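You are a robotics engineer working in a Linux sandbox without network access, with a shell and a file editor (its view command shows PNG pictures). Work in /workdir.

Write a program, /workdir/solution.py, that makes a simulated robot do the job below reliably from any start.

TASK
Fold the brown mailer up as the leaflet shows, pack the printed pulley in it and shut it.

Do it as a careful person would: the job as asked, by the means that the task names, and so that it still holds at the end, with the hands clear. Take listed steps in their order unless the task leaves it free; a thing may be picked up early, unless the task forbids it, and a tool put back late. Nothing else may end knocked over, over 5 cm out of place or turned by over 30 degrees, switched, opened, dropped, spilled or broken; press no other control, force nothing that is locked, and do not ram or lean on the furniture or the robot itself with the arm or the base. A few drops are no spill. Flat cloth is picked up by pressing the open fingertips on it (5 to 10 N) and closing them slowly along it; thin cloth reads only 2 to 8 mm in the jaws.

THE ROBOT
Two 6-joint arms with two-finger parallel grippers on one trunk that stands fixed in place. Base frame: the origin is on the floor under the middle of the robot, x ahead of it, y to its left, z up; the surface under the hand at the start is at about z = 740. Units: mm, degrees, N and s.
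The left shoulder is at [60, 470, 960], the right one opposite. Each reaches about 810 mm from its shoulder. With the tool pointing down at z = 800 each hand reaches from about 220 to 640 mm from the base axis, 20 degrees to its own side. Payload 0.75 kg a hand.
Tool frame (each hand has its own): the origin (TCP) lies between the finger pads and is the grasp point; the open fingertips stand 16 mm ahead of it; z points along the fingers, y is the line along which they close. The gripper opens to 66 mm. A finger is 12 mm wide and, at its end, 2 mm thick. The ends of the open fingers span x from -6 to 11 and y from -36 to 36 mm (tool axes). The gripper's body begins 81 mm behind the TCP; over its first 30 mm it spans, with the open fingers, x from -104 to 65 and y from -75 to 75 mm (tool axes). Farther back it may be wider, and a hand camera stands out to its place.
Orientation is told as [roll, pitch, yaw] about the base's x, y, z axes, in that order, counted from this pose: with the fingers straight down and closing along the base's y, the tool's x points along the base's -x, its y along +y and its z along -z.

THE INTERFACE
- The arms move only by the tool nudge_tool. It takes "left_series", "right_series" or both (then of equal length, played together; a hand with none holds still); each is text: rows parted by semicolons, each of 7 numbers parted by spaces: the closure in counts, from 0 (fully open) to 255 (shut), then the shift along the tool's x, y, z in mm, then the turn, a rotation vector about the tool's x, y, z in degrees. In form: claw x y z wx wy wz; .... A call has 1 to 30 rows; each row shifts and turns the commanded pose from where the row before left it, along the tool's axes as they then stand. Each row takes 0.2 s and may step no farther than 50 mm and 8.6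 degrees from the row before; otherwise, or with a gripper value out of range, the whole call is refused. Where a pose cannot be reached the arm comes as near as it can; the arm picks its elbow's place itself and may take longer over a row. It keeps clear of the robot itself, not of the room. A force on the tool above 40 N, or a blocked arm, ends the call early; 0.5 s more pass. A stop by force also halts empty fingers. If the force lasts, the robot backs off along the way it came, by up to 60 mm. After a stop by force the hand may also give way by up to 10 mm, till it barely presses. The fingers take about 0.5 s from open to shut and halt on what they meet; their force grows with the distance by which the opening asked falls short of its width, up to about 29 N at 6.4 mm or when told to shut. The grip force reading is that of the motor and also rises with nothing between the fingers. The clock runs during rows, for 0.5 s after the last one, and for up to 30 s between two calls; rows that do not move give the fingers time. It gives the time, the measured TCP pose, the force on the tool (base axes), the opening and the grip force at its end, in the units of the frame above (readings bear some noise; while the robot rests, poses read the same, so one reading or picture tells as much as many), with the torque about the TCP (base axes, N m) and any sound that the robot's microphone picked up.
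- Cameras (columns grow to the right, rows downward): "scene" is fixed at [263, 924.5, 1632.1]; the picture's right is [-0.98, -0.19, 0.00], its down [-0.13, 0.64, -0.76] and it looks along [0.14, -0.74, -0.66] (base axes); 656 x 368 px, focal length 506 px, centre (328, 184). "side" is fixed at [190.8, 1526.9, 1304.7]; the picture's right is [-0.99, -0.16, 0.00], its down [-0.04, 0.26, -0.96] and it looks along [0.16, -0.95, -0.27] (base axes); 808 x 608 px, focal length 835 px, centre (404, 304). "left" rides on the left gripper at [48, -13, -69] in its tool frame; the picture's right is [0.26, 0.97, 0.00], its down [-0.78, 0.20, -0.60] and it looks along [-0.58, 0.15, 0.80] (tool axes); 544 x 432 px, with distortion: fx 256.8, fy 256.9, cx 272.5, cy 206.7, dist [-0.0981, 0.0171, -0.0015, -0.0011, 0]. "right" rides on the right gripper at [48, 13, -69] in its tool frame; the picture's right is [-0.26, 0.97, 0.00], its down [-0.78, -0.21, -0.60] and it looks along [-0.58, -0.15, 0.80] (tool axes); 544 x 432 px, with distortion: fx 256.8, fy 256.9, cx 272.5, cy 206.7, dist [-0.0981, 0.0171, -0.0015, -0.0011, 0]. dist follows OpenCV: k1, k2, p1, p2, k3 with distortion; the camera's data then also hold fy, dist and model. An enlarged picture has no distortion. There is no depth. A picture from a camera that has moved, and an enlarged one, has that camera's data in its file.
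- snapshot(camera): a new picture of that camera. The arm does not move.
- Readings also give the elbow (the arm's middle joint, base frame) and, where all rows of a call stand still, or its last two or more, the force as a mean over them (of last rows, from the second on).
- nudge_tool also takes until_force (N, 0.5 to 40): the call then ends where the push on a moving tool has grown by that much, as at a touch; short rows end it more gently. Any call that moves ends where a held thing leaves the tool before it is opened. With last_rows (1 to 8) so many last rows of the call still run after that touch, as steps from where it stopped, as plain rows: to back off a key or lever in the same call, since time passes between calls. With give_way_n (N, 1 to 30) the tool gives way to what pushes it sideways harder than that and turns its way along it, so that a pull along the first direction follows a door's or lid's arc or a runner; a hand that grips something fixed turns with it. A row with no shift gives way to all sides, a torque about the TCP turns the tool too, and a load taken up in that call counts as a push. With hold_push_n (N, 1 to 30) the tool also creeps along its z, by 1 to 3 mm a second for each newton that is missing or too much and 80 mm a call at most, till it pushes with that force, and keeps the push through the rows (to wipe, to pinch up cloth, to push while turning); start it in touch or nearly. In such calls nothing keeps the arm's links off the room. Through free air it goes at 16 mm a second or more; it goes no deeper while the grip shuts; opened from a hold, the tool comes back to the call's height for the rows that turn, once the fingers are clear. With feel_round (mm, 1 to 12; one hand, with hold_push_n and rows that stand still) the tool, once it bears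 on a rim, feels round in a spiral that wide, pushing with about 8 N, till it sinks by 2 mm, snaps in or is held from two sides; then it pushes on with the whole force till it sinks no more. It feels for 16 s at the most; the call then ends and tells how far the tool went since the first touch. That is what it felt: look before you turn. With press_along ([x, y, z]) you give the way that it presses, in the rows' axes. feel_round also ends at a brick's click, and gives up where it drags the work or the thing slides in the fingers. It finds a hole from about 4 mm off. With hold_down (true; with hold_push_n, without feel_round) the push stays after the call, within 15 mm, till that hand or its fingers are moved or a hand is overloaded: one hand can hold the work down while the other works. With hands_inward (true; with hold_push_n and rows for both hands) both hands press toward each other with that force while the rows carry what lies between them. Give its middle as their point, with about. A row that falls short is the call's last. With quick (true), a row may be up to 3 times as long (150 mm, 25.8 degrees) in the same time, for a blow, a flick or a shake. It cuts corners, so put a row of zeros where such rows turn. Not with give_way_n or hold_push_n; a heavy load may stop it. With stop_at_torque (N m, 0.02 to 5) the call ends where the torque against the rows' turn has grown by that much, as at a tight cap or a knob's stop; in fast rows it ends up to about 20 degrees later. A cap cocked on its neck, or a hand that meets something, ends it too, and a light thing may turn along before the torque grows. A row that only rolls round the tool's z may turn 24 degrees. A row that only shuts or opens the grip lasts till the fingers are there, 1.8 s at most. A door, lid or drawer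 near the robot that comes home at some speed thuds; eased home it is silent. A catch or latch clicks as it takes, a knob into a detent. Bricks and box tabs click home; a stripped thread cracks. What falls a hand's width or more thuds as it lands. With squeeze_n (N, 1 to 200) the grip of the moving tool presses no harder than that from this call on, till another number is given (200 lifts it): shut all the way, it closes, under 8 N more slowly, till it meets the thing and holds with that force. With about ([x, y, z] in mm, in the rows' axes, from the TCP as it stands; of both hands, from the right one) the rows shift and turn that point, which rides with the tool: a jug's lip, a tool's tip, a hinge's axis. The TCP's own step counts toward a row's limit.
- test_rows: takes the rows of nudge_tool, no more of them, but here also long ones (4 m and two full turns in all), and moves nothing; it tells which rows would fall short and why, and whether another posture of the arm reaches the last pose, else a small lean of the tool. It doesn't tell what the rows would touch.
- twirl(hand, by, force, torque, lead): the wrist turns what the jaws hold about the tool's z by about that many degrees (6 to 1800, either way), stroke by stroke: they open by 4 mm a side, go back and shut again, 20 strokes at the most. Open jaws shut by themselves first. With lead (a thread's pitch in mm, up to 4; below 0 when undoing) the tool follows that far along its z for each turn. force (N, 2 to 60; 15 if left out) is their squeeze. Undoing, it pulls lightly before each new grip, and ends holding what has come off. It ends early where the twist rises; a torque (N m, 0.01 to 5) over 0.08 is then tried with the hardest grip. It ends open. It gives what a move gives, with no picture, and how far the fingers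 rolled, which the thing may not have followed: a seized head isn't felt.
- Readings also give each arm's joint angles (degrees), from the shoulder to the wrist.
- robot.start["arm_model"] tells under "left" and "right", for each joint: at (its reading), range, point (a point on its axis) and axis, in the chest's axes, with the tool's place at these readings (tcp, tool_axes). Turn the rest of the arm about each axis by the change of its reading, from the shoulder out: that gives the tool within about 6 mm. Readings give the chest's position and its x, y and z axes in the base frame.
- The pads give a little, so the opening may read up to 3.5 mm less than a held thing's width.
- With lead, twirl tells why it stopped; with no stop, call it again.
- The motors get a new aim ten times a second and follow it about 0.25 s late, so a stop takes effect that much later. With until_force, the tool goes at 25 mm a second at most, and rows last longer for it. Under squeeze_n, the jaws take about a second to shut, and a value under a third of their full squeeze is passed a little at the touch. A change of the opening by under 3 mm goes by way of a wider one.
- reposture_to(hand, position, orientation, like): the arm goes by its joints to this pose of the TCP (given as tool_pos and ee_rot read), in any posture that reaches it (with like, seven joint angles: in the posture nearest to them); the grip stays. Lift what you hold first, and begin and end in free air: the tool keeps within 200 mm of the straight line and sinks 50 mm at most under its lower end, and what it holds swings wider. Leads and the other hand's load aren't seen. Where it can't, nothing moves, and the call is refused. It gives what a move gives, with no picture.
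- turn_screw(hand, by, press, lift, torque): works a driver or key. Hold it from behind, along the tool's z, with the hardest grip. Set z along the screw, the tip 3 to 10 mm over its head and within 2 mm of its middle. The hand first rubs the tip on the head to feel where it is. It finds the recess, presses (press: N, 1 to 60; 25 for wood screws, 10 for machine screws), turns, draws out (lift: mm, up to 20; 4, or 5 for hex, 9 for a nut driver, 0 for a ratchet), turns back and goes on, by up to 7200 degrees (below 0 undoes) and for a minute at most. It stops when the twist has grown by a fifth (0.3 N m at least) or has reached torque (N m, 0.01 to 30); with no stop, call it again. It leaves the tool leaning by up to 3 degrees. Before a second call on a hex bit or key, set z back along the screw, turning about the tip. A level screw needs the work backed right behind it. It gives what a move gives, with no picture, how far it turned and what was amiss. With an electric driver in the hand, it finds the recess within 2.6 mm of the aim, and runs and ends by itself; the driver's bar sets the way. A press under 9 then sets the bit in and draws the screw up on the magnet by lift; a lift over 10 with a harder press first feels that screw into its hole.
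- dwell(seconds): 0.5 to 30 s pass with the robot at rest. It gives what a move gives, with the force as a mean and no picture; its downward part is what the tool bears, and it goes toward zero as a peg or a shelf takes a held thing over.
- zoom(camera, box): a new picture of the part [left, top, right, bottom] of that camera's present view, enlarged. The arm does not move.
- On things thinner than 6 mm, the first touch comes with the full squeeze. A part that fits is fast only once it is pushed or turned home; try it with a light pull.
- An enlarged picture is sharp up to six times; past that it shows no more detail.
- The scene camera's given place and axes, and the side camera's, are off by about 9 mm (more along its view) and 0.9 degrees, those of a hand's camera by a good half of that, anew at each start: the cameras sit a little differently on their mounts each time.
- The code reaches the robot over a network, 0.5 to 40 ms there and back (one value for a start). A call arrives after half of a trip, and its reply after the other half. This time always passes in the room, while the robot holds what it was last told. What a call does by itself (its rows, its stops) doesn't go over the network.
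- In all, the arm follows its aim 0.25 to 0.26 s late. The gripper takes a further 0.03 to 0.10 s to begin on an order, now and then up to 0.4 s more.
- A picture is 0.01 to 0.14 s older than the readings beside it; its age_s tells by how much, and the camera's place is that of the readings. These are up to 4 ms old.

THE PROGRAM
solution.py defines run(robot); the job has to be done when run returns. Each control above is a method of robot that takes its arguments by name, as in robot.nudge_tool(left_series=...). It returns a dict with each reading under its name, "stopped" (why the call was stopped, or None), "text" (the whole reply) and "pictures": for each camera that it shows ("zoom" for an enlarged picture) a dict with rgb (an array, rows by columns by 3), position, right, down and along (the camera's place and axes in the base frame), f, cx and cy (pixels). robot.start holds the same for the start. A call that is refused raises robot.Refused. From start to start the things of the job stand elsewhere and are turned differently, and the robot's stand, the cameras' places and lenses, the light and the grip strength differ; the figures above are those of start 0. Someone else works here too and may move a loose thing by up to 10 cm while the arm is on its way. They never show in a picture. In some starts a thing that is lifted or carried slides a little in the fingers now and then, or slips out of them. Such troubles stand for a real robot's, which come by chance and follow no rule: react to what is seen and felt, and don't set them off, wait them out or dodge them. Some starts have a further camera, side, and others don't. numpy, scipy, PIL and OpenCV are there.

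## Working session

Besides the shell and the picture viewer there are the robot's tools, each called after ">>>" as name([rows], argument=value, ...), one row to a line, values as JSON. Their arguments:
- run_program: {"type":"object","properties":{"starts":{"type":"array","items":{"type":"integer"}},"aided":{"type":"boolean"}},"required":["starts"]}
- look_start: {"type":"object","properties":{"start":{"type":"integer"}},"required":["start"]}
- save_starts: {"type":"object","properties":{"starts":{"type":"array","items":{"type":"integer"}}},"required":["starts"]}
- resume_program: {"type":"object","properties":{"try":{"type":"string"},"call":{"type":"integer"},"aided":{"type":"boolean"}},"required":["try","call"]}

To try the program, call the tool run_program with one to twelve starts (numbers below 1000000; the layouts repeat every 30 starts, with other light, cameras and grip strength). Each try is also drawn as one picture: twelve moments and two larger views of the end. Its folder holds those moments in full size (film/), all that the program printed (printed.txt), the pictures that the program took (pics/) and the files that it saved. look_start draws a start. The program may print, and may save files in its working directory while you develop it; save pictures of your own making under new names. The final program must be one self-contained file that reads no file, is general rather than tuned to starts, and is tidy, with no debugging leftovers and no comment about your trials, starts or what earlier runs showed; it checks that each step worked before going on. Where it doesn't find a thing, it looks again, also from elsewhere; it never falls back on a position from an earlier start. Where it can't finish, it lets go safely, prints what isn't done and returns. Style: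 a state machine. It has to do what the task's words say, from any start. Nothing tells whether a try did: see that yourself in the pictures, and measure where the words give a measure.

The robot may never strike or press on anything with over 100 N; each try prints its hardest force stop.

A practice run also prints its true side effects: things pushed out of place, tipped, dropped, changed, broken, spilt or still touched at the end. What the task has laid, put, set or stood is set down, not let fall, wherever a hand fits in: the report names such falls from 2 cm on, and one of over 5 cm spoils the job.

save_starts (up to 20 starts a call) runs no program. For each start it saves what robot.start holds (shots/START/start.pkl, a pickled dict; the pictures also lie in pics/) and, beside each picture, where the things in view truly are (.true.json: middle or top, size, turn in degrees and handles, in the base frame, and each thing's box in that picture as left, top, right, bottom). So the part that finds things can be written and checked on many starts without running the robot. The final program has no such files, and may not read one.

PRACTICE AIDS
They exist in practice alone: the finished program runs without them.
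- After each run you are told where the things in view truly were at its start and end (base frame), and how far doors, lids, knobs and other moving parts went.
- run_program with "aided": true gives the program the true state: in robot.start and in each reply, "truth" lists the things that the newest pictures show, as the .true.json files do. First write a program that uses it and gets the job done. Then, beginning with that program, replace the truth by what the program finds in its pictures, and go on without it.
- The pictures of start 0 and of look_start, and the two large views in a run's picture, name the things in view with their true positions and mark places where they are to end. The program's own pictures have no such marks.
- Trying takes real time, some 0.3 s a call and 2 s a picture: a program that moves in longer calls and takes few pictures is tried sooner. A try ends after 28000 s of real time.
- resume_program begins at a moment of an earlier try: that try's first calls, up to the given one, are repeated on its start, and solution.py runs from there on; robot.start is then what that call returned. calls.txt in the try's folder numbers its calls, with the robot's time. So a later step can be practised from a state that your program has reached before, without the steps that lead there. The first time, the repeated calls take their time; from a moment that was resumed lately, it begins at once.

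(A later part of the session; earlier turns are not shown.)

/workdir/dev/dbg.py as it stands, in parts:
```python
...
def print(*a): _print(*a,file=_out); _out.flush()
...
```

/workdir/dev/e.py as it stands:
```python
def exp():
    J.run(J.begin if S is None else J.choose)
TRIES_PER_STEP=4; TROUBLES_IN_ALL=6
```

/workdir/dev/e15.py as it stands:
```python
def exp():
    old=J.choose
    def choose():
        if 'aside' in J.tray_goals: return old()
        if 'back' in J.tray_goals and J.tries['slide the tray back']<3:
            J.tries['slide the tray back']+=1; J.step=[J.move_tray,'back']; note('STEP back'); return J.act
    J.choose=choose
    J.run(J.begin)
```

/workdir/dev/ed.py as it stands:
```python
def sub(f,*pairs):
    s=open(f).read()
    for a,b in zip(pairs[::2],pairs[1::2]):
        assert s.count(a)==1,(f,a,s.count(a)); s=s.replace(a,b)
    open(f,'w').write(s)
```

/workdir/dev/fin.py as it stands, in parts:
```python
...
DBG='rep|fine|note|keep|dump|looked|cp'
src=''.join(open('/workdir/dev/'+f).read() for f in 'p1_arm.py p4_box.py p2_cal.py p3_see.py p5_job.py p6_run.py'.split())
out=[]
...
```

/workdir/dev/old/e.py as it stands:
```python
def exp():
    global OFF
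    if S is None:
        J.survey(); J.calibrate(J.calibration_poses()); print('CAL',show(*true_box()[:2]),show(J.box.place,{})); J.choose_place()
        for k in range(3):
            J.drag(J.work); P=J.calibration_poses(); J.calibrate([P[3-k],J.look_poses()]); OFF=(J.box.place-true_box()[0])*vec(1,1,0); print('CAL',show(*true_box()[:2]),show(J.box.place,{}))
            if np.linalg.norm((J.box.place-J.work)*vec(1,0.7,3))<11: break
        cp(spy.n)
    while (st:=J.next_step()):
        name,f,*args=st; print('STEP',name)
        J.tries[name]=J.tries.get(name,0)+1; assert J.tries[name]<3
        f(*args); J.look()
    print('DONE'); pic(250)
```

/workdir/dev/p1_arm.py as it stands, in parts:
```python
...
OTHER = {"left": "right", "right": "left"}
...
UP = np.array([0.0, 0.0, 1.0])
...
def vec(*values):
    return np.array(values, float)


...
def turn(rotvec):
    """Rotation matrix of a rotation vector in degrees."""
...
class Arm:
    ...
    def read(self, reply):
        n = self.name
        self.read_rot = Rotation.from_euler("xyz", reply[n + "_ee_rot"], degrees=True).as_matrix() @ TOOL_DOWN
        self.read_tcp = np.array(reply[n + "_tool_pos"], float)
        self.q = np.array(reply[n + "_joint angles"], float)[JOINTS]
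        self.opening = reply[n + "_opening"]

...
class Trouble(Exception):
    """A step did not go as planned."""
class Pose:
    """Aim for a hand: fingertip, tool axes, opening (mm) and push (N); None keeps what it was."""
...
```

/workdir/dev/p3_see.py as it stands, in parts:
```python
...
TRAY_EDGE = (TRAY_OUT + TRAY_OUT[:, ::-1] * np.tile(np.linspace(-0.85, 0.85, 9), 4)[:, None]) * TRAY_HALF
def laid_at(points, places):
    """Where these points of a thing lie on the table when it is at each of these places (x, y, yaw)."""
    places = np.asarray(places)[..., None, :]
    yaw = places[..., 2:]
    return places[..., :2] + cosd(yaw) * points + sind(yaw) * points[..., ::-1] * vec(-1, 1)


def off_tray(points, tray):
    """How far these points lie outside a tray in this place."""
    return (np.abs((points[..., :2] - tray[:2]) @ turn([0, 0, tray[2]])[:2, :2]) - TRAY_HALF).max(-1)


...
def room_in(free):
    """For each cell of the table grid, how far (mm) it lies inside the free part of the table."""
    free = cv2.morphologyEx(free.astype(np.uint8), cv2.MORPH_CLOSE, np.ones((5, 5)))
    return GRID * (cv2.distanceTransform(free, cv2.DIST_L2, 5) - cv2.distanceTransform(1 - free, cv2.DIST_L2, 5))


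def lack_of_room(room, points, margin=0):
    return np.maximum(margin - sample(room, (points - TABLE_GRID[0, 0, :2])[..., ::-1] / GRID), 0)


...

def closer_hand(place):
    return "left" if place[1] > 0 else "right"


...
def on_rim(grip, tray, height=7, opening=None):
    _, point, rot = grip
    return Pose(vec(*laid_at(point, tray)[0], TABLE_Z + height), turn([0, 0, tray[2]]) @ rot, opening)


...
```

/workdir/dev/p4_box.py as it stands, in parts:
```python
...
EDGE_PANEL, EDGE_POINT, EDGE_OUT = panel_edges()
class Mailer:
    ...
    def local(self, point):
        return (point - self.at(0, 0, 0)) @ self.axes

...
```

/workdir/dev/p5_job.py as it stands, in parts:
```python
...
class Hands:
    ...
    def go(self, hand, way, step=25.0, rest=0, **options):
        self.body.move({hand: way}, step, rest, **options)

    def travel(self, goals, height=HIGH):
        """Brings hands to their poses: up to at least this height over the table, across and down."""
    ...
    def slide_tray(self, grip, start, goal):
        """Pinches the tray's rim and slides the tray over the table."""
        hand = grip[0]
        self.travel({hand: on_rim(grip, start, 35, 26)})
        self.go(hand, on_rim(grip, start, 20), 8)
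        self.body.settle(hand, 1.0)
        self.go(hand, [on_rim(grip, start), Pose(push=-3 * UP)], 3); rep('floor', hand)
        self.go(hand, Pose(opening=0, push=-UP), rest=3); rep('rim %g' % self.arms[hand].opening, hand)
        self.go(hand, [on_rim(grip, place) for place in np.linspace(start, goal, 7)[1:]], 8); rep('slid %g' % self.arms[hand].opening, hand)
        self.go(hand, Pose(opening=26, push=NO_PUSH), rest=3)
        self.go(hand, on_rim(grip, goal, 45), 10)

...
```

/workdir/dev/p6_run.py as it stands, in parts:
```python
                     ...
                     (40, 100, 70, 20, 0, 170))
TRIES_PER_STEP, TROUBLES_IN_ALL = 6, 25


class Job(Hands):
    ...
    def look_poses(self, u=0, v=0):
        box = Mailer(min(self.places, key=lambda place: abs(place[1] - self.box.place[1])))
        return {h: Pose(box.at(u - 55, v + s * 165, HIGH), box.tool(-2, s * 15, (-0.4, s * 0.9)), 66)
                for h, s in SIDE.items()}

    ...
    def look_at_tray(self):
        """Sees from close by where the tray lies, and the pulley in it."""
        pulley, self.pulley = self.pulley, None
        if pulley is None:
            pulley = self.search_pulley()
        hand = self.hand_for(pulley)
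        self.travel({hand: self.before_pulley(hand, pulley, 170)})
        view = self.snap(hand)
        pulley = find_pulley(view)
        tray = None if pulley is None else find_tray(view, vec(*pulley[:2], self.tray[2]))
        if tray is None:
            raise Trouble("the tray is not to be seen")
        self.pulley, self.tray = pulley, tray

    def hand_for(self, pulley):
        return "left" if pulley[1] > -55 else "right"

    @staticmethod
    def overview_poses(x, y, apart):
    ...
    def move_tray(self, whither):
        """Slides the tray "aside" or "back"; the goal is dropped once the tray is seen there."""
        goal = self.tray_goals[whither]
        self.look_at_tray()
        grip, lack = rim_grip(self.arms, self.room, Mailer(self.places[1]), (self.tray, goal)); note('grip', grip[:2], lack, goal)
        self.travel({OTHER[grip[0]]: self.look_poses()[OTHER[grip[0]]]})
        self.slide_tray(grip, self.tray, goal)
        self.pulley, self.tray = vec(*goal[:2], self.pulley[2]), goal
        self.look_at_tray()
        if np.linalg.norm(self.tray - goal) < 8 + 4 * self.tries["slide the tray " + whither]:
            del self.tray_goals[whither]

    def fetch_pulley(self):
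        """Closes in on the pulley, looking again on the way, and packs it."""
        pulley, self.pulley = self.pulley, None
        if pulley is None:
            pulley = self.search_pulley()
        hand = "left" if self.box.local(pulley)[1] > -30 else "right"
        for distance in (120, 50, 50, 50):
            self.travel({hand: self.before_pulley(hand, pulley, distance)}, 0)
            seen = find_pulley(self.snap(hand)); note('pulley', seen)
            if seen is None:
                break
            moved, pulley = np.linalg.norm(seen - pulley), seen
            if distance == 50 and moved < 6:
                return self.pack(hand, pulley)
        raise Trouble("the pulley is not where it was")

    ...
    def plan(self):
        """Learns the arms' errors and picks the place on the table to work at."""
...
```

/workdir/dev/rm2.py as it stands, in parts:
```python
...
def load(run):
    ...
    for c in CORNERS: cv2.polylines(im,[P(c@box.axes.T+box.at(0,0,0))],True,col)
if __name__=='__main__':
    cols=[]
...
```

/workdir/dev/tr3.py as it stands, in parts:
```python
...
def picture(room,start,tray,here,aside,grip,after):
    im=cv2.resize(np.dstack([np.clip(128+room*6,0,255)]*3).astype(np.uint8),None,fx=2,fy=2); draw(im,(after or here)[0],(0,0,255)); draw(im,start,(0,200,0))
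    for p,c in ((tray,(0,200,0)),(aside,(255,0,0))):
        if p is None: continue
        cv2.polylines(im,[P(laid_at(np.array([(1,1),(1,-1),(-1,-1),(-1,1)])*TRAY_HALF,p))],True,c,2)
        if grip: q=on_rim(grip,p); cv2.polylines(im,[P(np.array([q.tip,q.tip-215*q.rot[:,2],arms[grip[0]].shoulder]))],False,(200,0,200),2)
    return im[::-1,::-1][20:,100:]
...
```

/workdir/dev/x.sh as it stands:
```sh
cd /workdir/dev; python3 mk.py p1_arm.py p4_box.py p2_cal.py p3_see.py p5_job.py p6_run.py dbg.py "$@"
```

>>> run_program(starts=[24,53], aided=true)

```text
start 24: the program ran to its end; ended at 43 s after 31 calls; force stops 0; side effects: none; picture: runs/091_start24/film.png
truly, at the start (base frame, mm): brown mailer middle [330.0, -137.0, 741.0], turned -133.0 degrees; printed pulley middle [589.0, -88.0, 756.0], turned -164.0 degrees; brown mailer inside top [333.0, -139.0, 743.0], turned -133.0 degrees; brown mailer right lid wing middle [382.0, -317.0, 741.0], turned to 0.0 degrees (shut 90.0, open 0.0); brown mailer tuck flap middle [502.0, -297.0, 741.0], turned to -0.0 degrees (shut 90.0, open 0.0); brown mailer lid middle [447.0, -245.0, 741.0], turned to -0.0 degrees (shut 90.0, open 0.0); mailer leaflet middle [619.0, -458.0, 873.0], turned -142.0 degrees; brown mailer right back ear middle [314.0, -270.0, 741.0], turned to 0.0 degrees (shut 90.0, open 0.0); brown mailer back wall middle [389.0, -192.0, 741.0], turned to -0.0 degrees (shut 90.0, open 0.0); brown mailer left lid wing middle [513.0, -176.0, 741.0], turned to 0.0 degrees (shut 90.0, open 0.0); brown mailer right outer wall middle [252.0, -221.0, 741.0], turned to -0.0 degrees (shut 90.0, open 0.0); brown mailer right wall top middle [232.0, -243.0, 741.0], turned to 0.0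 degrees (shut 90.0, open 0.0); brown mailer left front ear middle [346.0, -3.0, 741.0], turned to -0.0 degrees (shut 90.0, open 0.0); brown mailer right inner wall middle [212.0, -264.0, 741.0], turned to 0.0 degrees (shut 90.0, open 0.0); brown mailer front wall middle [272.0, -82.0, 741.0], turned to 0.0 degrees (shut 90.0, open 0.0); brown mailer left outer wall middle [409.0, -53.0, 741.0], turned to -0.0 degrees (shut 90.0, open 0.0)
truly, at the end (base frame, mm): brown mailer middle [330.0, -137.0, 741.0], turned -133.0 degrees; printed pulley middle [589.0, -88.0, 756.0], turned -164.0 degrees; brown mailer inside top [333.0, -139.0, 743.0], turned -133.0 degrees; brown mailer back wall middle [389.0, -192.0, 741.0], turned to -0.0 degrees (shut 90.0, open 0.0); brown mailer left front ear middle [346.0, -3.0, 741.0], turned to -0.0 degrees (shut 90.0, open 0.0); brown mailer left wall top middle [429.0, -31.0, 741.0], turned to 0.0 degrees (shut 90.0, open 0.0); brown mailer left inner wall middle [449.0, -9.0, 741.0], turned to 0.0 degrees (shut 90.0, open 0.0); brown mailer left outer wall middle [409.0, -53.0, 741.0], turned to -0.0 degrees (shut 90.0, open 0.0); brown mailer lid middle [447.0, -245.0, 741.0], turned to -0.0 degrees (shut 90.0, open 0.0); brown mailer right back ear middle [314.0, -270.0, 741.0], turned to 0.0 degrees (shut 90.0, open 0.0); brown mailer left back ear middle [462.0, -111.0, 741.0], turned to 0.0 degrees (shut 90.0, open 0.0); brown mailer right outer wall middle [252.0, -221.0, 741.0], turned to -0.0 degrees (shut 90.0, open 0.0); brown mailer front wall middle [272.0, -82.0, 741.0], turned to 0.0 degrees (shut 90.0, open 0.0); brown mailer right lid wing middle [382.0, -317.0, 741.0], turned to 0.0 degrees (shut 90.0, open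 0.0); brown mailer left lid wing middle [513.0, -176.0, 741.0], turned to 0.0 degrees (shut 90.0, open 0.0); brown mailer right wall top middle [232.0, -243.0, 741.0], turned to 0.0 degrees (shut 90.0, open 0.0)
truly, parts that move: brown mailer right lid wing turns from 90 (shut) to 0 (open) degrees: 0 at the start, 0 to 0 on the way, 0 at the end; brown mailer tuck flap turns from 90 (shut) to 0 (open) degrees: -0 at the start, -0 to -0 on the way, -0 at the end; brown mailer lid turns from 90 (shut) to 0 (open) degrees: -0 at the start, -0 to -0 on the way, -0 at the end; brown mailer right back ear turns from 90 (shut) to 0 (open) degrees: 0 at the start, 0 to 0 on the way, 0 at the end; brown mailer back wall turns from 90 (shut) to 0 (open) degrees: -0 at the start, -0 to -0 on the way, -0 at the end; brown mailer left lid wing turns from 90 (shut) to 0 (open) degrees: 0 at the start, 0 to 0 on the way, 0 at the end; brown mailer right outer wall turns from 90 (shut) to 0 (open) degrees: -0 at the start, -0 to -0 on the way, -0 at the end; brown mailer right wall top turns from 90 (shut) to 0 (open) degrees: 0 at the start, 0 to 0 on the way, 0 at the end

start 53: the program ran to its end; ended at 43 s after 31 calls; force stops 0; side effects: none; picture: runs/091_start53/film.png
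truly, at the start (base frame, mm): brown mailer middle [293.0, -116.0, 741.0], turned -123.0 degrees; printed pulley middle [562.0, -2.0, 756.0], turned -166.0 degrees; brown mailer inside top [297.0, -118.0, 743.0], turned -123.0 degrees; brown mailer left inner wall middle [389.0, 30.0, 741.0], turned to 0.0 degrees (shut 90.0, open 0.0); brown mailer left wall top middle [373.0, 5.0, 741.0], turned to 0.0 degrees (shut 90.0, open 0.0); brown mailer left front ear middle [286.0, 18.0, 741.0], turned to -0.0 degrees (shut 90.0, open 0.0); brown mailer left outer wall middle [356.0, -20.0, 741.0], turned to -0.0 degrees (shut 90.0, open 0.0); brown mailer right lid wing middle [375.0, -284.0, 741.0], turned to 0.0 degrees (shut 90.0, open 0.0); brown mailer right back ear middle [300.0, -250.0, 741.0], turned to 0.0 degrees (shut 90.0, open 0.0); brown mailer lid middle [427.0, -203.0, 741.0], turned to -0.0 degrees (shut 90.0, open 0.0); brown mailer left back ear middle [419.0, -68.0, 741.0], turned to 0.0 degrees (shut 90.0, open 0.0); brown mailer back wall middle [361.0, -160.0, 741.0], turned to -0.0 degrees (shut 90.0, open 0.0); brown mailer tuck flap middle [490.0, -244.0, 741.0], turned to -0.0 degrees (shut 90.0, open 0.0); brown mailer front wall middle [226.0, -72.0, 741.0], turned to 0.0 degrees (shut 90.0, open 0.0); brown mailer right outer wall middle [230.0, -212.0, 741.0], turned to -0.0 degrees (shut 90.0, open 0.0); brown mailer right wall top middle [214.0, -237.0, 741.0], turned to 0.0 degrees (shut 90.0, open 0.0)
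truly, at the end (base frame, mm): brown mailer middle [293.0, -116.0, 741.0], turned -123.0 degrees; printed pulley middle [562.0, -2.0, 756.0], turned -166.0 degrees; brown mailer inside top [297.0, -118.0, 743.0], turned -123.0 degrees; brown mailer back wall middle [361.0, -160.0, 741.0], turned to -0.0 degrees (shut 90.0, open 0.0); brown mailer left inner wall middle [389.0, 30.0, 741.0], turned to 0.0 degrees (shut 90.0, open 0.0); brown mailer left wall top middle [373.0, 5.0, 741.0], turned to 0.0 degrees (shut 90.0, open 0.0); brown mailer left outer wall middle [356.0, -20.0, 741.0], turned to -0.0 degrees (shut 90.0, open 0.0); brown mailer lid middle [427.0, -203.0, 741.0], turned to -0.0 degrees (shut 90.0, open 0.0); brown mailer left front ear middle [286.0, 18.0, 741.0], turned to -0.0 degrees (shut 90.0, open 0.0); brown mailer right back ear middle [300.0, -250.0, 741.0], turned to 0.0 degrees (shut 90.0, open 0.0); brown mailer right lid wing middle [375.0, -284.0, 741.0], turned to 0.0 degrees (shut 90.0, open 0.0); brown mailer left back ear middle [419.0, -68.0, 741.0], turned to 0.0 degrees (shut 90.0, open 0.0); brown mailer left lid wing middle [480.0, -123.0, 741.0], turned to 0.0 degrees (shut 90.0, open 0.0); brown mailer right outer wall middle [230.0, -212.0, 741.0], turned to -0.0 degrees (shut 90.0, open 0.0); brown mailer tuck flap middle [490.0, -244.0, 741.0], turned to -0.0 degrees (shut 90.0, open 0.0); brown mailer right wall top middle [214.0, -237.0, 741.0], turned to 0.0 degrees (shut 90.0, open 0.0)
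truly, parts that move: brown mailer left inner wall turns from 90 (shut) to 0 (open) degrees: 0 at the start, 0 to 0 on the way, 0 at the end; brown mailer left wall top turns from 90 (shut) to 0 (open) degrees: 0 at the start, 0 to 0 on the way, 0 at the end; brown mailer left front ear turns from 90 (shut) to 0 (open) degrees: -0 at the start, -0 to -0 on the way, -0 at the end; brown mailer left outer wall turns from 90 (shut) to 0 (open) degrees: -0 at the start, -0 to -0 on the way, -0 at the end; brown mailer right lid wing turns from 90 (shut) to 0 (open) degrees: 0 at the start, 0 to 0 on the way, 0 at the end; brown mailer right back ear turns from 90 (shut) to 0 (open) degrees: 0 at the start, 0 to 0 on the way, 0 at the end; brown mailer lid turns from 90 (shut) to 0 (open) degrees: -0 at the start, -0 to -0 on the way, -0 at the end; brown mailer left back ear turns from 90 (shut) to 0 (open) degrees: 0 at the start, 0 to 0 on the way, 0 at the end
```

```bash
cd /workdir; cp dev/old/v63/final.py solution.py; for d in runs/091*; do grep -v '^match\|^cal\|^mount' $d/out.txt; echo; done
```

```text
FAIL Traceback (most recent call last):
  File "solution.py", line 1926, in run
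    try: exp()
         ~~~^^
  File "solution.py", line 1937, in exp
    J.run(J.begin)
    ~~~~~^^^^^^^^^
  File "solution.py", line 1559, in run
    state = state()
  File "solution.py", line 1770, in plan
    if awkward > CRAMPED:
                 ^^^^^^^
NameError: name 'CRAMPED' is not defined


FAIL Traceback (most recent call last):
  File "solution.py", line 1926, in run
    try: exp()
         ~~~^^
  File "solution.py", line 1937, in exp
    J.run(J.begin)
    ~~~~~^^^^^^^^^
  File "solution.py", line 1559, in run
    state = state()
  File "solution.py", line 1770, in plan
    if awkward > CRAMPED:
                 ^^^^^^^
NameError: name 'CRAMPED' is not defined
```

```bash
cd /workdir/dev; python3 - <<'E'
from ed import sub
sub('p6_run.py','TRIES_PER_STEP, TROUBLES_IN_ALL = 6, 25\n','TRIES_PER_STEP, TROUBLES_IN_ALL = 6, 25\nCRAMPED = 12                                    # so much less awkward a place is worth moving the tray for\n',
'''    def hand_for(self, pulley):
        return "left" if pulley[1] > -55 else "right"

''','','hand = self.hand_for(pulley)','hand = closer_hand(pulley + 10)','''hand = "left" if self.box.local(pulley)[1] > -30 else "right"''','hand = closer_hand(pulley + 10)')
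s=open('p6_run.py').read().replace('closer_hand(pulley + 10)','closer_hand(pulley, -10)'); open('p6_run.py','w').write(s)
sub('p3_see.py','''def closer_hand(place):
    return "left" if place[1] > 0 else "right"''','''def closer_hand(place, middle=0):
    return "left" if place[1] > middle else "right"''')
E
python3 fin.py /tmp/f.py; python3 -m pyflakes /tmp/f.py 2>&1 | head; sh x.sh e15.py
```

```text
unused top set()
unused attrs set()
unused methods set()
move_tray unused {'lack'}
1825 lines
python3.13: No module named pyflakes
```

>>> run_program(starts=[24,53], aided=true)

```text
start 24: the program ran to its end; ended at 125 s after 70 calls; force stops 0; side effects: none; picture: runs/092_start24/film.png
truly, at the start (base frame, mm): brown mailer middle [330.0, -137.0, 741.0], turned -133.0 degrees; printed pulley middle [589.0, -88.0, 756.0], turned -164.0 degrees; brown mailer inside top [333.0, -139.0, 743.0], turned -133.0 degrees; brown mailer right lid wing middle [382.0, -317.0, 741.0], turned to 0.0 degrees (shut 90.0, open 0.0); brown mailer tuck flap middle [502.0, -297.0, 741.0], turned to -0.0 degrees (shut 90.0, open 0.0); brown mailer lid middle [447.0, -245.0, 741.0], turned to -0.0 degrees (shut 90.0, open 0.0); mailer leaflet middle [619.0, -458.0, 873.0], turned -142.0 degrees; brown mailer right back ear middle [314.0, -270.0, 741.0], turned to 0.0 degrees (shut 90.0, open 0.0); brown mailer back wall middle [389.0, -192.0, 741.0], turned to -0.0 degrees (shut 90.0, open 0.0); brown mailer left lid wing middle [513.0, -176.0, 741.0], turned to 0.0 degrees (shut 90.0, open 0.0); brown mailer right outer wall middle [252.0, -221.0, 741.0], turned to -0.0 degrees (shut 90.0, open 0.0); brown mailer right wall top middle [232.0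, -243.0, 741.0], turned to 0.0 degrees (shut 90.0, open 0.0); brown mailer left front ear middle [346.0, -3.0, 741.0], turned to -0.0 degrees (shut 90.0, open 0.0); brown mailer right inner wall middle [212.0, -264.0, 741.0], turned to 0.0 degrees (shut 90.0, open 0.0); brown mailer front wall middle [272.0, -82.0, 741.0], turned to 0.0 degrees (shut 90.0, open 0.0); brown mailer left outer wall middle [409.0, -53.0, 741.0], turned to -0.0 degrees (shut 90.0, open 0.0)
truly, at the end (base frame, mm): brown mailer middle [330.0, -137.0, 741.0], turned -133.0 degrees; printed pulley middle [595.0, -94.0, 756.0], turned -165.0 degrees; brown mailer inside top [333.0, -139.0, 743.0], turned -133.0 degrees; brown mailer right outer wall middle [252.0, -221.0, 741.0], turned to -0.0 degrees (shut 90.0, open 0.0); brown mailer right wall top middle [232.0, -243.0, 741.0], turned to 0.0 degrees (shut 90.0, open 0.0); brown mailer right back ear middle [314.0, -270.0, 741.0], turned to 0.0 degrees (shut 90.0, open 0.0); brown mailer right front ear middle [198.0, -162.0, 741.0], turned to -0.0 degrees (shut 90.0, open 0.0); brown mailer back wall middle [389.0, -192.0, 741.0], turned to -0.0 degrees (shut 90.0, open 0.0); brown mailer front wall middle [272.0, -82.0, 741.0], turned to 0.0 degrees (shut 90.0, open 0.0); brown mailer right inner wall middle [212.0, -264.0, 741.0], turned to 0.0 degrees (shut 90.0, open 0.0); brown mailer left front ear middle [346.0, -3.0, 741.0], turned to -0.0 degrees (shut 90.0, open 0.0); brown mailer right lid wing middle [382.0, -317.0, 741.0], turned to 0.0 degrees (shut 90.0, open 0.0); brown mailer lid middle [447.0, -245.0, 741.0], turned to -0.0 degrees (shut 90.0, open 0.0); brown mailer left outer wall middle [409.0, -53.0, 741.0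], turned to -0.0 degrees (shut 90.0, open 0.0); brown mailer left inner wall middle [449.0, -9.0, 741.0], turned to 0.0 degrees (shut 90.0, open 0.0); brown mailer left back ear middle [462.0, -111.0, 741.0], turned to 0.0 degrees (shut 90.0, open 0.0)
truly, parts that move: brown mailer right lid wing turns from 90 (shut) to 0 (open) degrees: 0 at the start, 0 to 0 on the way, 0 at the end; brown mailer tuck flap turns from 90 (shut) to 0 (open) degrees: -0 at the start, -0 to -0 on the way, -0 at the end; brown mailer lid turns from 90 (shut) to 0 (open) degrees: -0 at the start, -0 to -0 on the way, -0 at the end; brown mailer right back ear turns from 90 (shut) to 0 (open) degrees: 0 at the start, 0 to 0 on the way, 0 at the end; brown mailer back wall turns from 90 (shut) to 0 (open) degrees: -0 at the start, -0 to -0 on the way, -0 at the end; brown mailer left lid wing turns from 90 (shut) to 0 (open) degrees: 0 at the start, 0 to 0 on the way, 0 at the end; brown mailer right outer wall turns from 90 (shut) to 0 (open) degrees: -0 at the start, -0 to -0 on the way, -0 at the end; brown mailer right wall top turns from 90 (shut) to 0 (open) degrees: 0 at the start, 0 to 0 on the way, 0 at the end

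start 53: the program ran to its end; ended at 129 s after 69 calls; force stops 0; side effects: none; picture: runs/092_start53/film.png
truly, at the start (base frame, mm): brown mailer middle [293.0, -116.0, 741.0], turned -123.0 degrees; printed pulley middle [562.0, -2.0, 756.0], turned -166.0 degrees; brown mailer inside top [297.0, -118.0, 743.0], turned -123.0 degrees; brown mailer left inner wall middle [389.0, 30.0, 741.0], turned to 0.0 degrees (shut 90.0, open 0.0); brown mailer left wall top middle [373.0, 5.0, 741.0], turned to 0.0 degrees (shut 90.0, open 0.0); brown mailer left front ear middle [286.0, 18.0, 741.0], turned to -0.0 degrees (shut 90.0, open 0.0); brown mailer left outer wall middle [356.0, -20.0, 741.0], turned to -0.0 degrees (shut 90.0, open 0.0); brown mailer right lid wing middle [375.0, -284.0, 741.0], turned to 0.0 degrees (shut 90.0, open 0.0); brown mailer right back ear middle [300.0, -250.0, 741.0], turned to 0.0 degrees (shut 90.0, open 0.0); brown mailer lid middle [427.0, -203.0, 741.0], turned to -0.0 degrees (shut 90.0, open 0.0); brown mailer left back ear middle [419.0, -68.0, 741.0], turned to 0.0 degrees (shut 90.0, open 0.0); brown mailer back wall middle [361.0, -160.0, 741.0], turned to -0.0 degrees (shut 90.0, open 0.0); brown mailer tuck flap middle [490.0, -244.0, 741.0], turned to -0.0 degrees (shut 90.0, open 0.0); brown mailer front wall middle [226.0, -72.0, 741.0], turned to 0.0 degrees (shut 90.0, open 0.0); brown mailer right outer wall middle [230.0, -212.0, 741.0], turned to -0.0 degrees (shut 90.0, open 0.0); brown mailer right wall top middle [214.0, -237.0, 741.0], turned to 0.0 degrees (shut 90.0, open 0.0)
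truly, at the end (base frame, mm): brown mailer middle [293.0, -116.0, 741.0], turned -123.0 degrees; printed pulley middle [567.0, -7.0, 756.0], turned -167.0 degrees; brown mailer inside top [297.0, -118.0, 743.0], turned -123.0 degrees; brown mailer right outer wall middle [230.0, -212.0, 741.0], turned to -0.0 degrees (shut 90.0, open 0.0); brown mailer right back ear middle [300.0, -250.0, 741.0], turned to 0.0 degrees (shut 90.0, open 0.0); brown mailer back wall middle [361.0, -160.0, 741.0], turned to -0.0 degrees (shut 90.0, open 0.0); brown mailer right wall top middle [214.0, -237.0, 741.0], turned to 0.0 degrees (shut 90.0, open 0.0); brown mailer left inner wall middle [389.0, 30.0, 741.0], turned to 0.0 degrees (shut 90.0, open 0.0); brown mailer right inner wall middle [198.0, -262.0, 741.0], turned to 0.0 degrees (shut 90.0, open 0.0); brown mailer right front ear middle [168.0, -163.0, 741.0], turned to -0.0 degrees (shut 90.0, open 0.0); brown mailer front wall middle [226.0, -72.0, 741.0], turned to 0.0 degrees (shut 90.0, open 0.0); brown mailer right lid wing middle [375.0, -284.0, 741.0], turned to 0.0 degrees (shut 90.0, open 0.0); brown mailer left wall top middle [373.0, 5.0, 741.0], turned to 0.0 degrees (shut 90.0, open 0.0); brown mailer left front ear middle [286.0, 18.0, 741.0], turned to -0.0 degrees (shut 90.0, open 0.0); brown mailer lid middle [427.0, -203.0, 741.0], turned to -0.0 degrees (shut 90.0, open 0.0); brown mailer left outer wall middle [356.0, -20.0, 741.0], turned to -0.0 degrees (shut 90.0, open 0.0)
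truly, parts that move: brown mailer left inner wall turns from 90 (shut) to 0 (open) degrees: 0 at the start, 0 to 0 on the way, 0 at the end; brown mailer left wall top turns from 90 (shut) to 0 (open) degrees: 0 at the start, 0 to 0 on the way, 0 at the end; brown mailer left front ear turns from 90 (shut) to 0 (open) degrees: -0 at the start, -0 to -0 on the way, -0 at the end; brown mailer left outer wall turns from 90 (shut) to 0 (open) degrees: -0 at the start, -0 to -0 on the way, -0 at the end; brown mailer right lid wing turns from 90 (shut) to 0 (open) degrees: 0 at the start, 0 to 0 on the way, 0 at the end; brown mailer right back ear turns from 90 (shut) to 0 (open) degrees: 0 at the start, 0 to 0 on the way, 0 at the end; brown mailer lid turns from 90 (shut) to 0 (open) degrees: -0 at the start, -0 to -0 on the way, -0 at the end; brown mailer left back ear turns from 90 (shut) to 0 (open) degrees: 0 at the start, 0 to 0 on the way, 0 at the end
```

```bash
cd /workdir; cp dev/old/v63/final.py solution.py; for d in runs/092*; do grep -v '^match\|^cal\|^mount' $d/out.txt; echo; done
```

```text
tray [588 -92 16] 1.0
aside [723 -122 1.0] 51.065108444421256 6.735952484223111
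work [array([372, -35, -11]), array([364, -20, -5])] [587 -91 744]
STEP slide the tray aside
tray [589 -91 16] 1.0
grip ('right', array([-38, -54])) 0.2873198431600059 [723 -122 1.0]
   floor #41 R [182 154 6] lag [3.0 -1.6 1.3] box 330,-137,-43 t0 
   rim 2.4 #42 R [180 155 6] lag [4 -2.5 0.6] 
   slid 2.4 #43 R [286 218 6] lag [1.5 -1.2 1.5] 
tray [720 -122 2.0] 1.0
LOOK #50 0.99 (329 -138 -43)  | err [-0.9 -0.9 -0.2] 
STEP back
tray [720 -121 2.0] 1.0
grip ('right', array([-38, -54])) -0.10342555836588474 [588 -92 16]
   floor #59 R [285 215 6] lag [-0.0 1.0 1.2] 
   rim 2 #60 R [284 217 7] lag [0.8 -0.8 0.1] 
   slid 2 #61 R [189 150 7] lag [-5 0.9 -0.3] 
tray [594 -97 15] 1.0
LOOK #68 0.99 (329 -138 -43)  | err [-1.0 -1.3 -0.1] 

tray [569 -5 14] 1.0
aside [719 -155 -31] 31.004075305080438 7.564235056724865
work [array([376, -35, -11]), array([364, -20, -5])] [569 -5 744]
STEP slide the tray aside
tray [569 -4 14] 1.0
grip ('right', array([-64, -28])) -3.9509661846349218 [719 -155 -31]
   floor #41 R [144 178 6] lag [-1.3 -0.4 1.0] box 293,-116,-33 t0 
   rim 2.1 #42 R [145 178 6] lag [-1.8 -0.9 1.1] 
   slid 2.1 #43 R [307 169 6] lag [4 0.3 0.7] 
tray [715 -147 -31] 1.0
LOOK #50 0.99 (298 -117 -33)  | err [5 -0.7 -0.3] 
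STEP back
tray [715 -148 -30] 1.0
grip ('right', array([-64, -28])) -4.236995665236918 [569 -5 14]
   floor #58 R [304 171 6] lag [-0.6 0.9 1.0] 
   rim 2.1 #59 R [305 170 6] lag [-1.7 2.0 1.2] 
   slid 2.1 #60 R [145 174 5] lag [-3 3 1.7] 
tray [574 -8 13] 1.0
LOOK #67 0.99 (298 -116 -33)  | err [5 -0.5 -0.3] 
```

```bash
cd /workdir/dev; python3 - <<'E'
from ed import sub
sub('p5_job.py','''[on_rim(grip, start), Pose(push=-3 * UP)], 3); rep('floor', hand)
        self.go(hand, Pose(opening=0, push=-UP), rest=3); rep('rim %g' % self.arms[hand].opening, hand)
''','''[on_rim(grip, start), Pose(push=-3 * UP), Pose(push=-UP)], 3)
        self.grip(hand, "tray's rim")
''')
sub('p6_run.py','''        self.travel({OTHER[grip[0]]: self.look_poses()[OTHER[grip[0]]]})
''','''        if lack > 25:
            raise Trouble("the tray is out of reach")
        self.travel({h: pose for h, pose in self.look_poses().items() if h != grip[0]})
''')
E
nproc; cat > tr5.py <<'E'
exec(open('/workdir/dev/tr3.py').read())
from multiprocessing import Pool
import __main__
W=[pickle.load(open(f,'rb')) for f in sorted(glob.glob('/workdir/dev/free_*.pkl'))]
def one(seed):
    r=np.random.default_rng(seed); free,start0,_=W[seed%4]; room=room_in(free)
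    while 1:
        start=start0+r.uniform(-1,1,3)*vec(30,30,18)
        tray=vec(*(start[:2]+turn([0,0,-45])[:2,:2]@vec(r.uniform(-10,290),r.uniform(215,350))),r.uniform(-90,90))
        b=laid_at(EDGE_POINT[:,:2],start)
        if not lack_of_room(room,laid_at(TRAY_EDGE,tray),20).any() and off_tray(b,tray).min()>10 and lack_of_room(room,b[b[:,0]>220]).max()<5 and min(np.hypot(tray[0]-60,abs(tray[1])-470),999)<705: break
    room,here,aside,grip,after,txt=plan(free,start,tray)
    move=after is not None and here[1]>12 and after[1]<here[1]-12
    place,t=(after[0],aside) if move else (here[0],tray)
    hit=-off_tray(laid_at(EDGE_POINT[:,:2],np.linspace(start,place,12)),t).min()
    cv2.imwrite('/tmp/pl_%d.png'%seed,picture(room,start,tray,here,aside,grip,after if move else None))
    return '%d tray %s here %.0f after %s %s place %s hit %.0f %s'%(seed,tray.round(),here[1],after and round(after[1]),'MOVE %s %s'%(grip[0][0],(aside-tray).round()) if move else '',place,hit,txt[txt.find(' n '):]),hit,move
one.__module__='__main__'; __main__.one=one
R=Pool(4).map(one,range(int(sys.argv[1]),int(sys.argv[2])))
for t,hit,move in R:
    if hit>8: print(t)
print(len(R),'moves',sum(r[2] for r in R),'hit>8',sum(r[1]>8 for r in R),'hit>25',sum(r[1]>25 for r in R))
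E
time OMP_NUM_THREADS=1 python3 tr5.py 0 60
```

```text
2
43 tray [ 678. -156.  -28.] here 7 after 6  place [360. -35.  -9.] hit 9  n 0/2790 t 19 26
60 moves 21 hit>8 1 hit>25 0
real	7m20.438s
user	13m33.385s
sys	0m47.448s
```

```bash
cd /workdir/dev; cat > op12.py <<'E'
import glob,re,json,numpy as np,sys
np.set_printoptions(precision=2,suppress=True)
rows=[]
for f in sorted(glob.glob('/workdir/runs/*/out.txt')):
    n=int(f.split('/')[3][:3])
    if n<int(sys.argv[1]): continue
    out=open(f).read().split('\n'); w=[i for i,l in enumerate(out) if l.startswith('work')]
    if not w: continue
    w=w[0]; num=lambda s:np.array([float(x) for x in re.findall(r'-?\d+\.?\d*',s)])
    start=num([l for l in out[:w] if l.startswith('cal')][-1])[:3]; goal=num(out[w])[:3]
    m=[i for i,l in enumerate(out) if l.startswith('STEP move the mailer')]; 
    if not m or any(l.startswith('STEP look the') for l in out[:m[0]]): continue
    lk=[l for l in out[m[0]:] if l.startswith('LOOK')]
    if not lk: continue
    got=num(lk[0].split('(')[1].split(')')[0]); d=goal-start
    if abs(d[2])>17: rows.append((abs(d[2]),'%s dyaw %.0f ratio %.2f miss %s'%(f.split('/')[3],d[2],(got-start)[2]/d[2],(got-goal).round())))
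for r in sorted(rows): print(r[1])
E
python3 op12.py 64
```

```text
080_start161 dyaw 19 ratio 0.84 miss [-2.  9. -3.]
087_start240011 dyaw 19 ratio 1.10 miss [8. 4. 2.]
074_start135 dyaw -20 ratio 0.95 miss [ -2. -12.   1.]
068_start135 dyaw -20 ratio -0.02 miss [-96.  61.  20.]
068_start127 dyaw 21 ratio 0.00 miss [-63.  29. -21.]
085_start187 dyaw 21 ratio 0.76 miss [ 1. 10. -5.]
085_start127 dyaw 23 ratio 0.78 miss [-5.  9. -5.]
074_start127 dyaw 23 ratio 0.83 miss [ 1. 11. -4.]
082_start187 dyaw 25 ratio 0.84 miss [-8. 11. -4.]
086_start187 dyaw 25 ratio 0.92 miss [-5. 10. -2.]
074_start124 dyaw -27 ratio 0.74 miss [15.  0.  7.]
087_start30004 dyaw -27 ratio 0.63 miss [15.  2. 10.]
068_start124 dyaw -27 ratio 1.00 miss [0. 0. 0.]
068_start126 dyaw 27 ratio 1.00 miss [1. 2. 0.]
080_start156 dyaw 27 ratio 0.67 miss [-7.  7. -9.]
068_start98 dyaw 41 ratio 0.00 miss [  5. -51. -41.]
087_start90008 dyaw 41 ratio 0.71 miss [ 18.  -1. -12.]
074_start98 dyaw 41 ratio 0.73 miss [ 22.  -1. -11.]
085_start98 dyaw 41 ratio 0.68 miss [ 22.  -1. -13.]
```

```bash
cd /workdir; for s in 23 26; do grep -n -B3 -A1 reposture runs/088_start$s/calls.txt | cut -c1-150 | sed -n 4,16p; echo; done; cd dev; sh x.sh e.py
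```

```text
--
68-68 103.9 s nudge_tool
69-69 105.1 s nudge_tool
70-70 106.8 s nudge_tool
71:71 107.5 s reposture_to
72:72 108.2 s reposture_to
73-73 109.8 s nudge_tool
--
75-75 112.6 s nudge_tool
76-76 114.2 s nudge_tool
77-77 117.9 s nudge_tool
78:78 119.6 s reposture_to
79:79 120.9 s reposture_to

--
91-91 159.4 s nudge_tool
92-92 160.4 s nudge_tool
93-93 161.5 s nudge_tool
94:94 162.3 s reposture_to
95:95 163.0 s reposture_to
96-96 164.3 s nudge_tool
--
342-342 741.2 s nudge_tool
343-343 743.4 s nudge_tool
344-344 744.7 s nudge_tool
345:345 746.0 s reposture_to
346:346 746.7 s reposture_to
```

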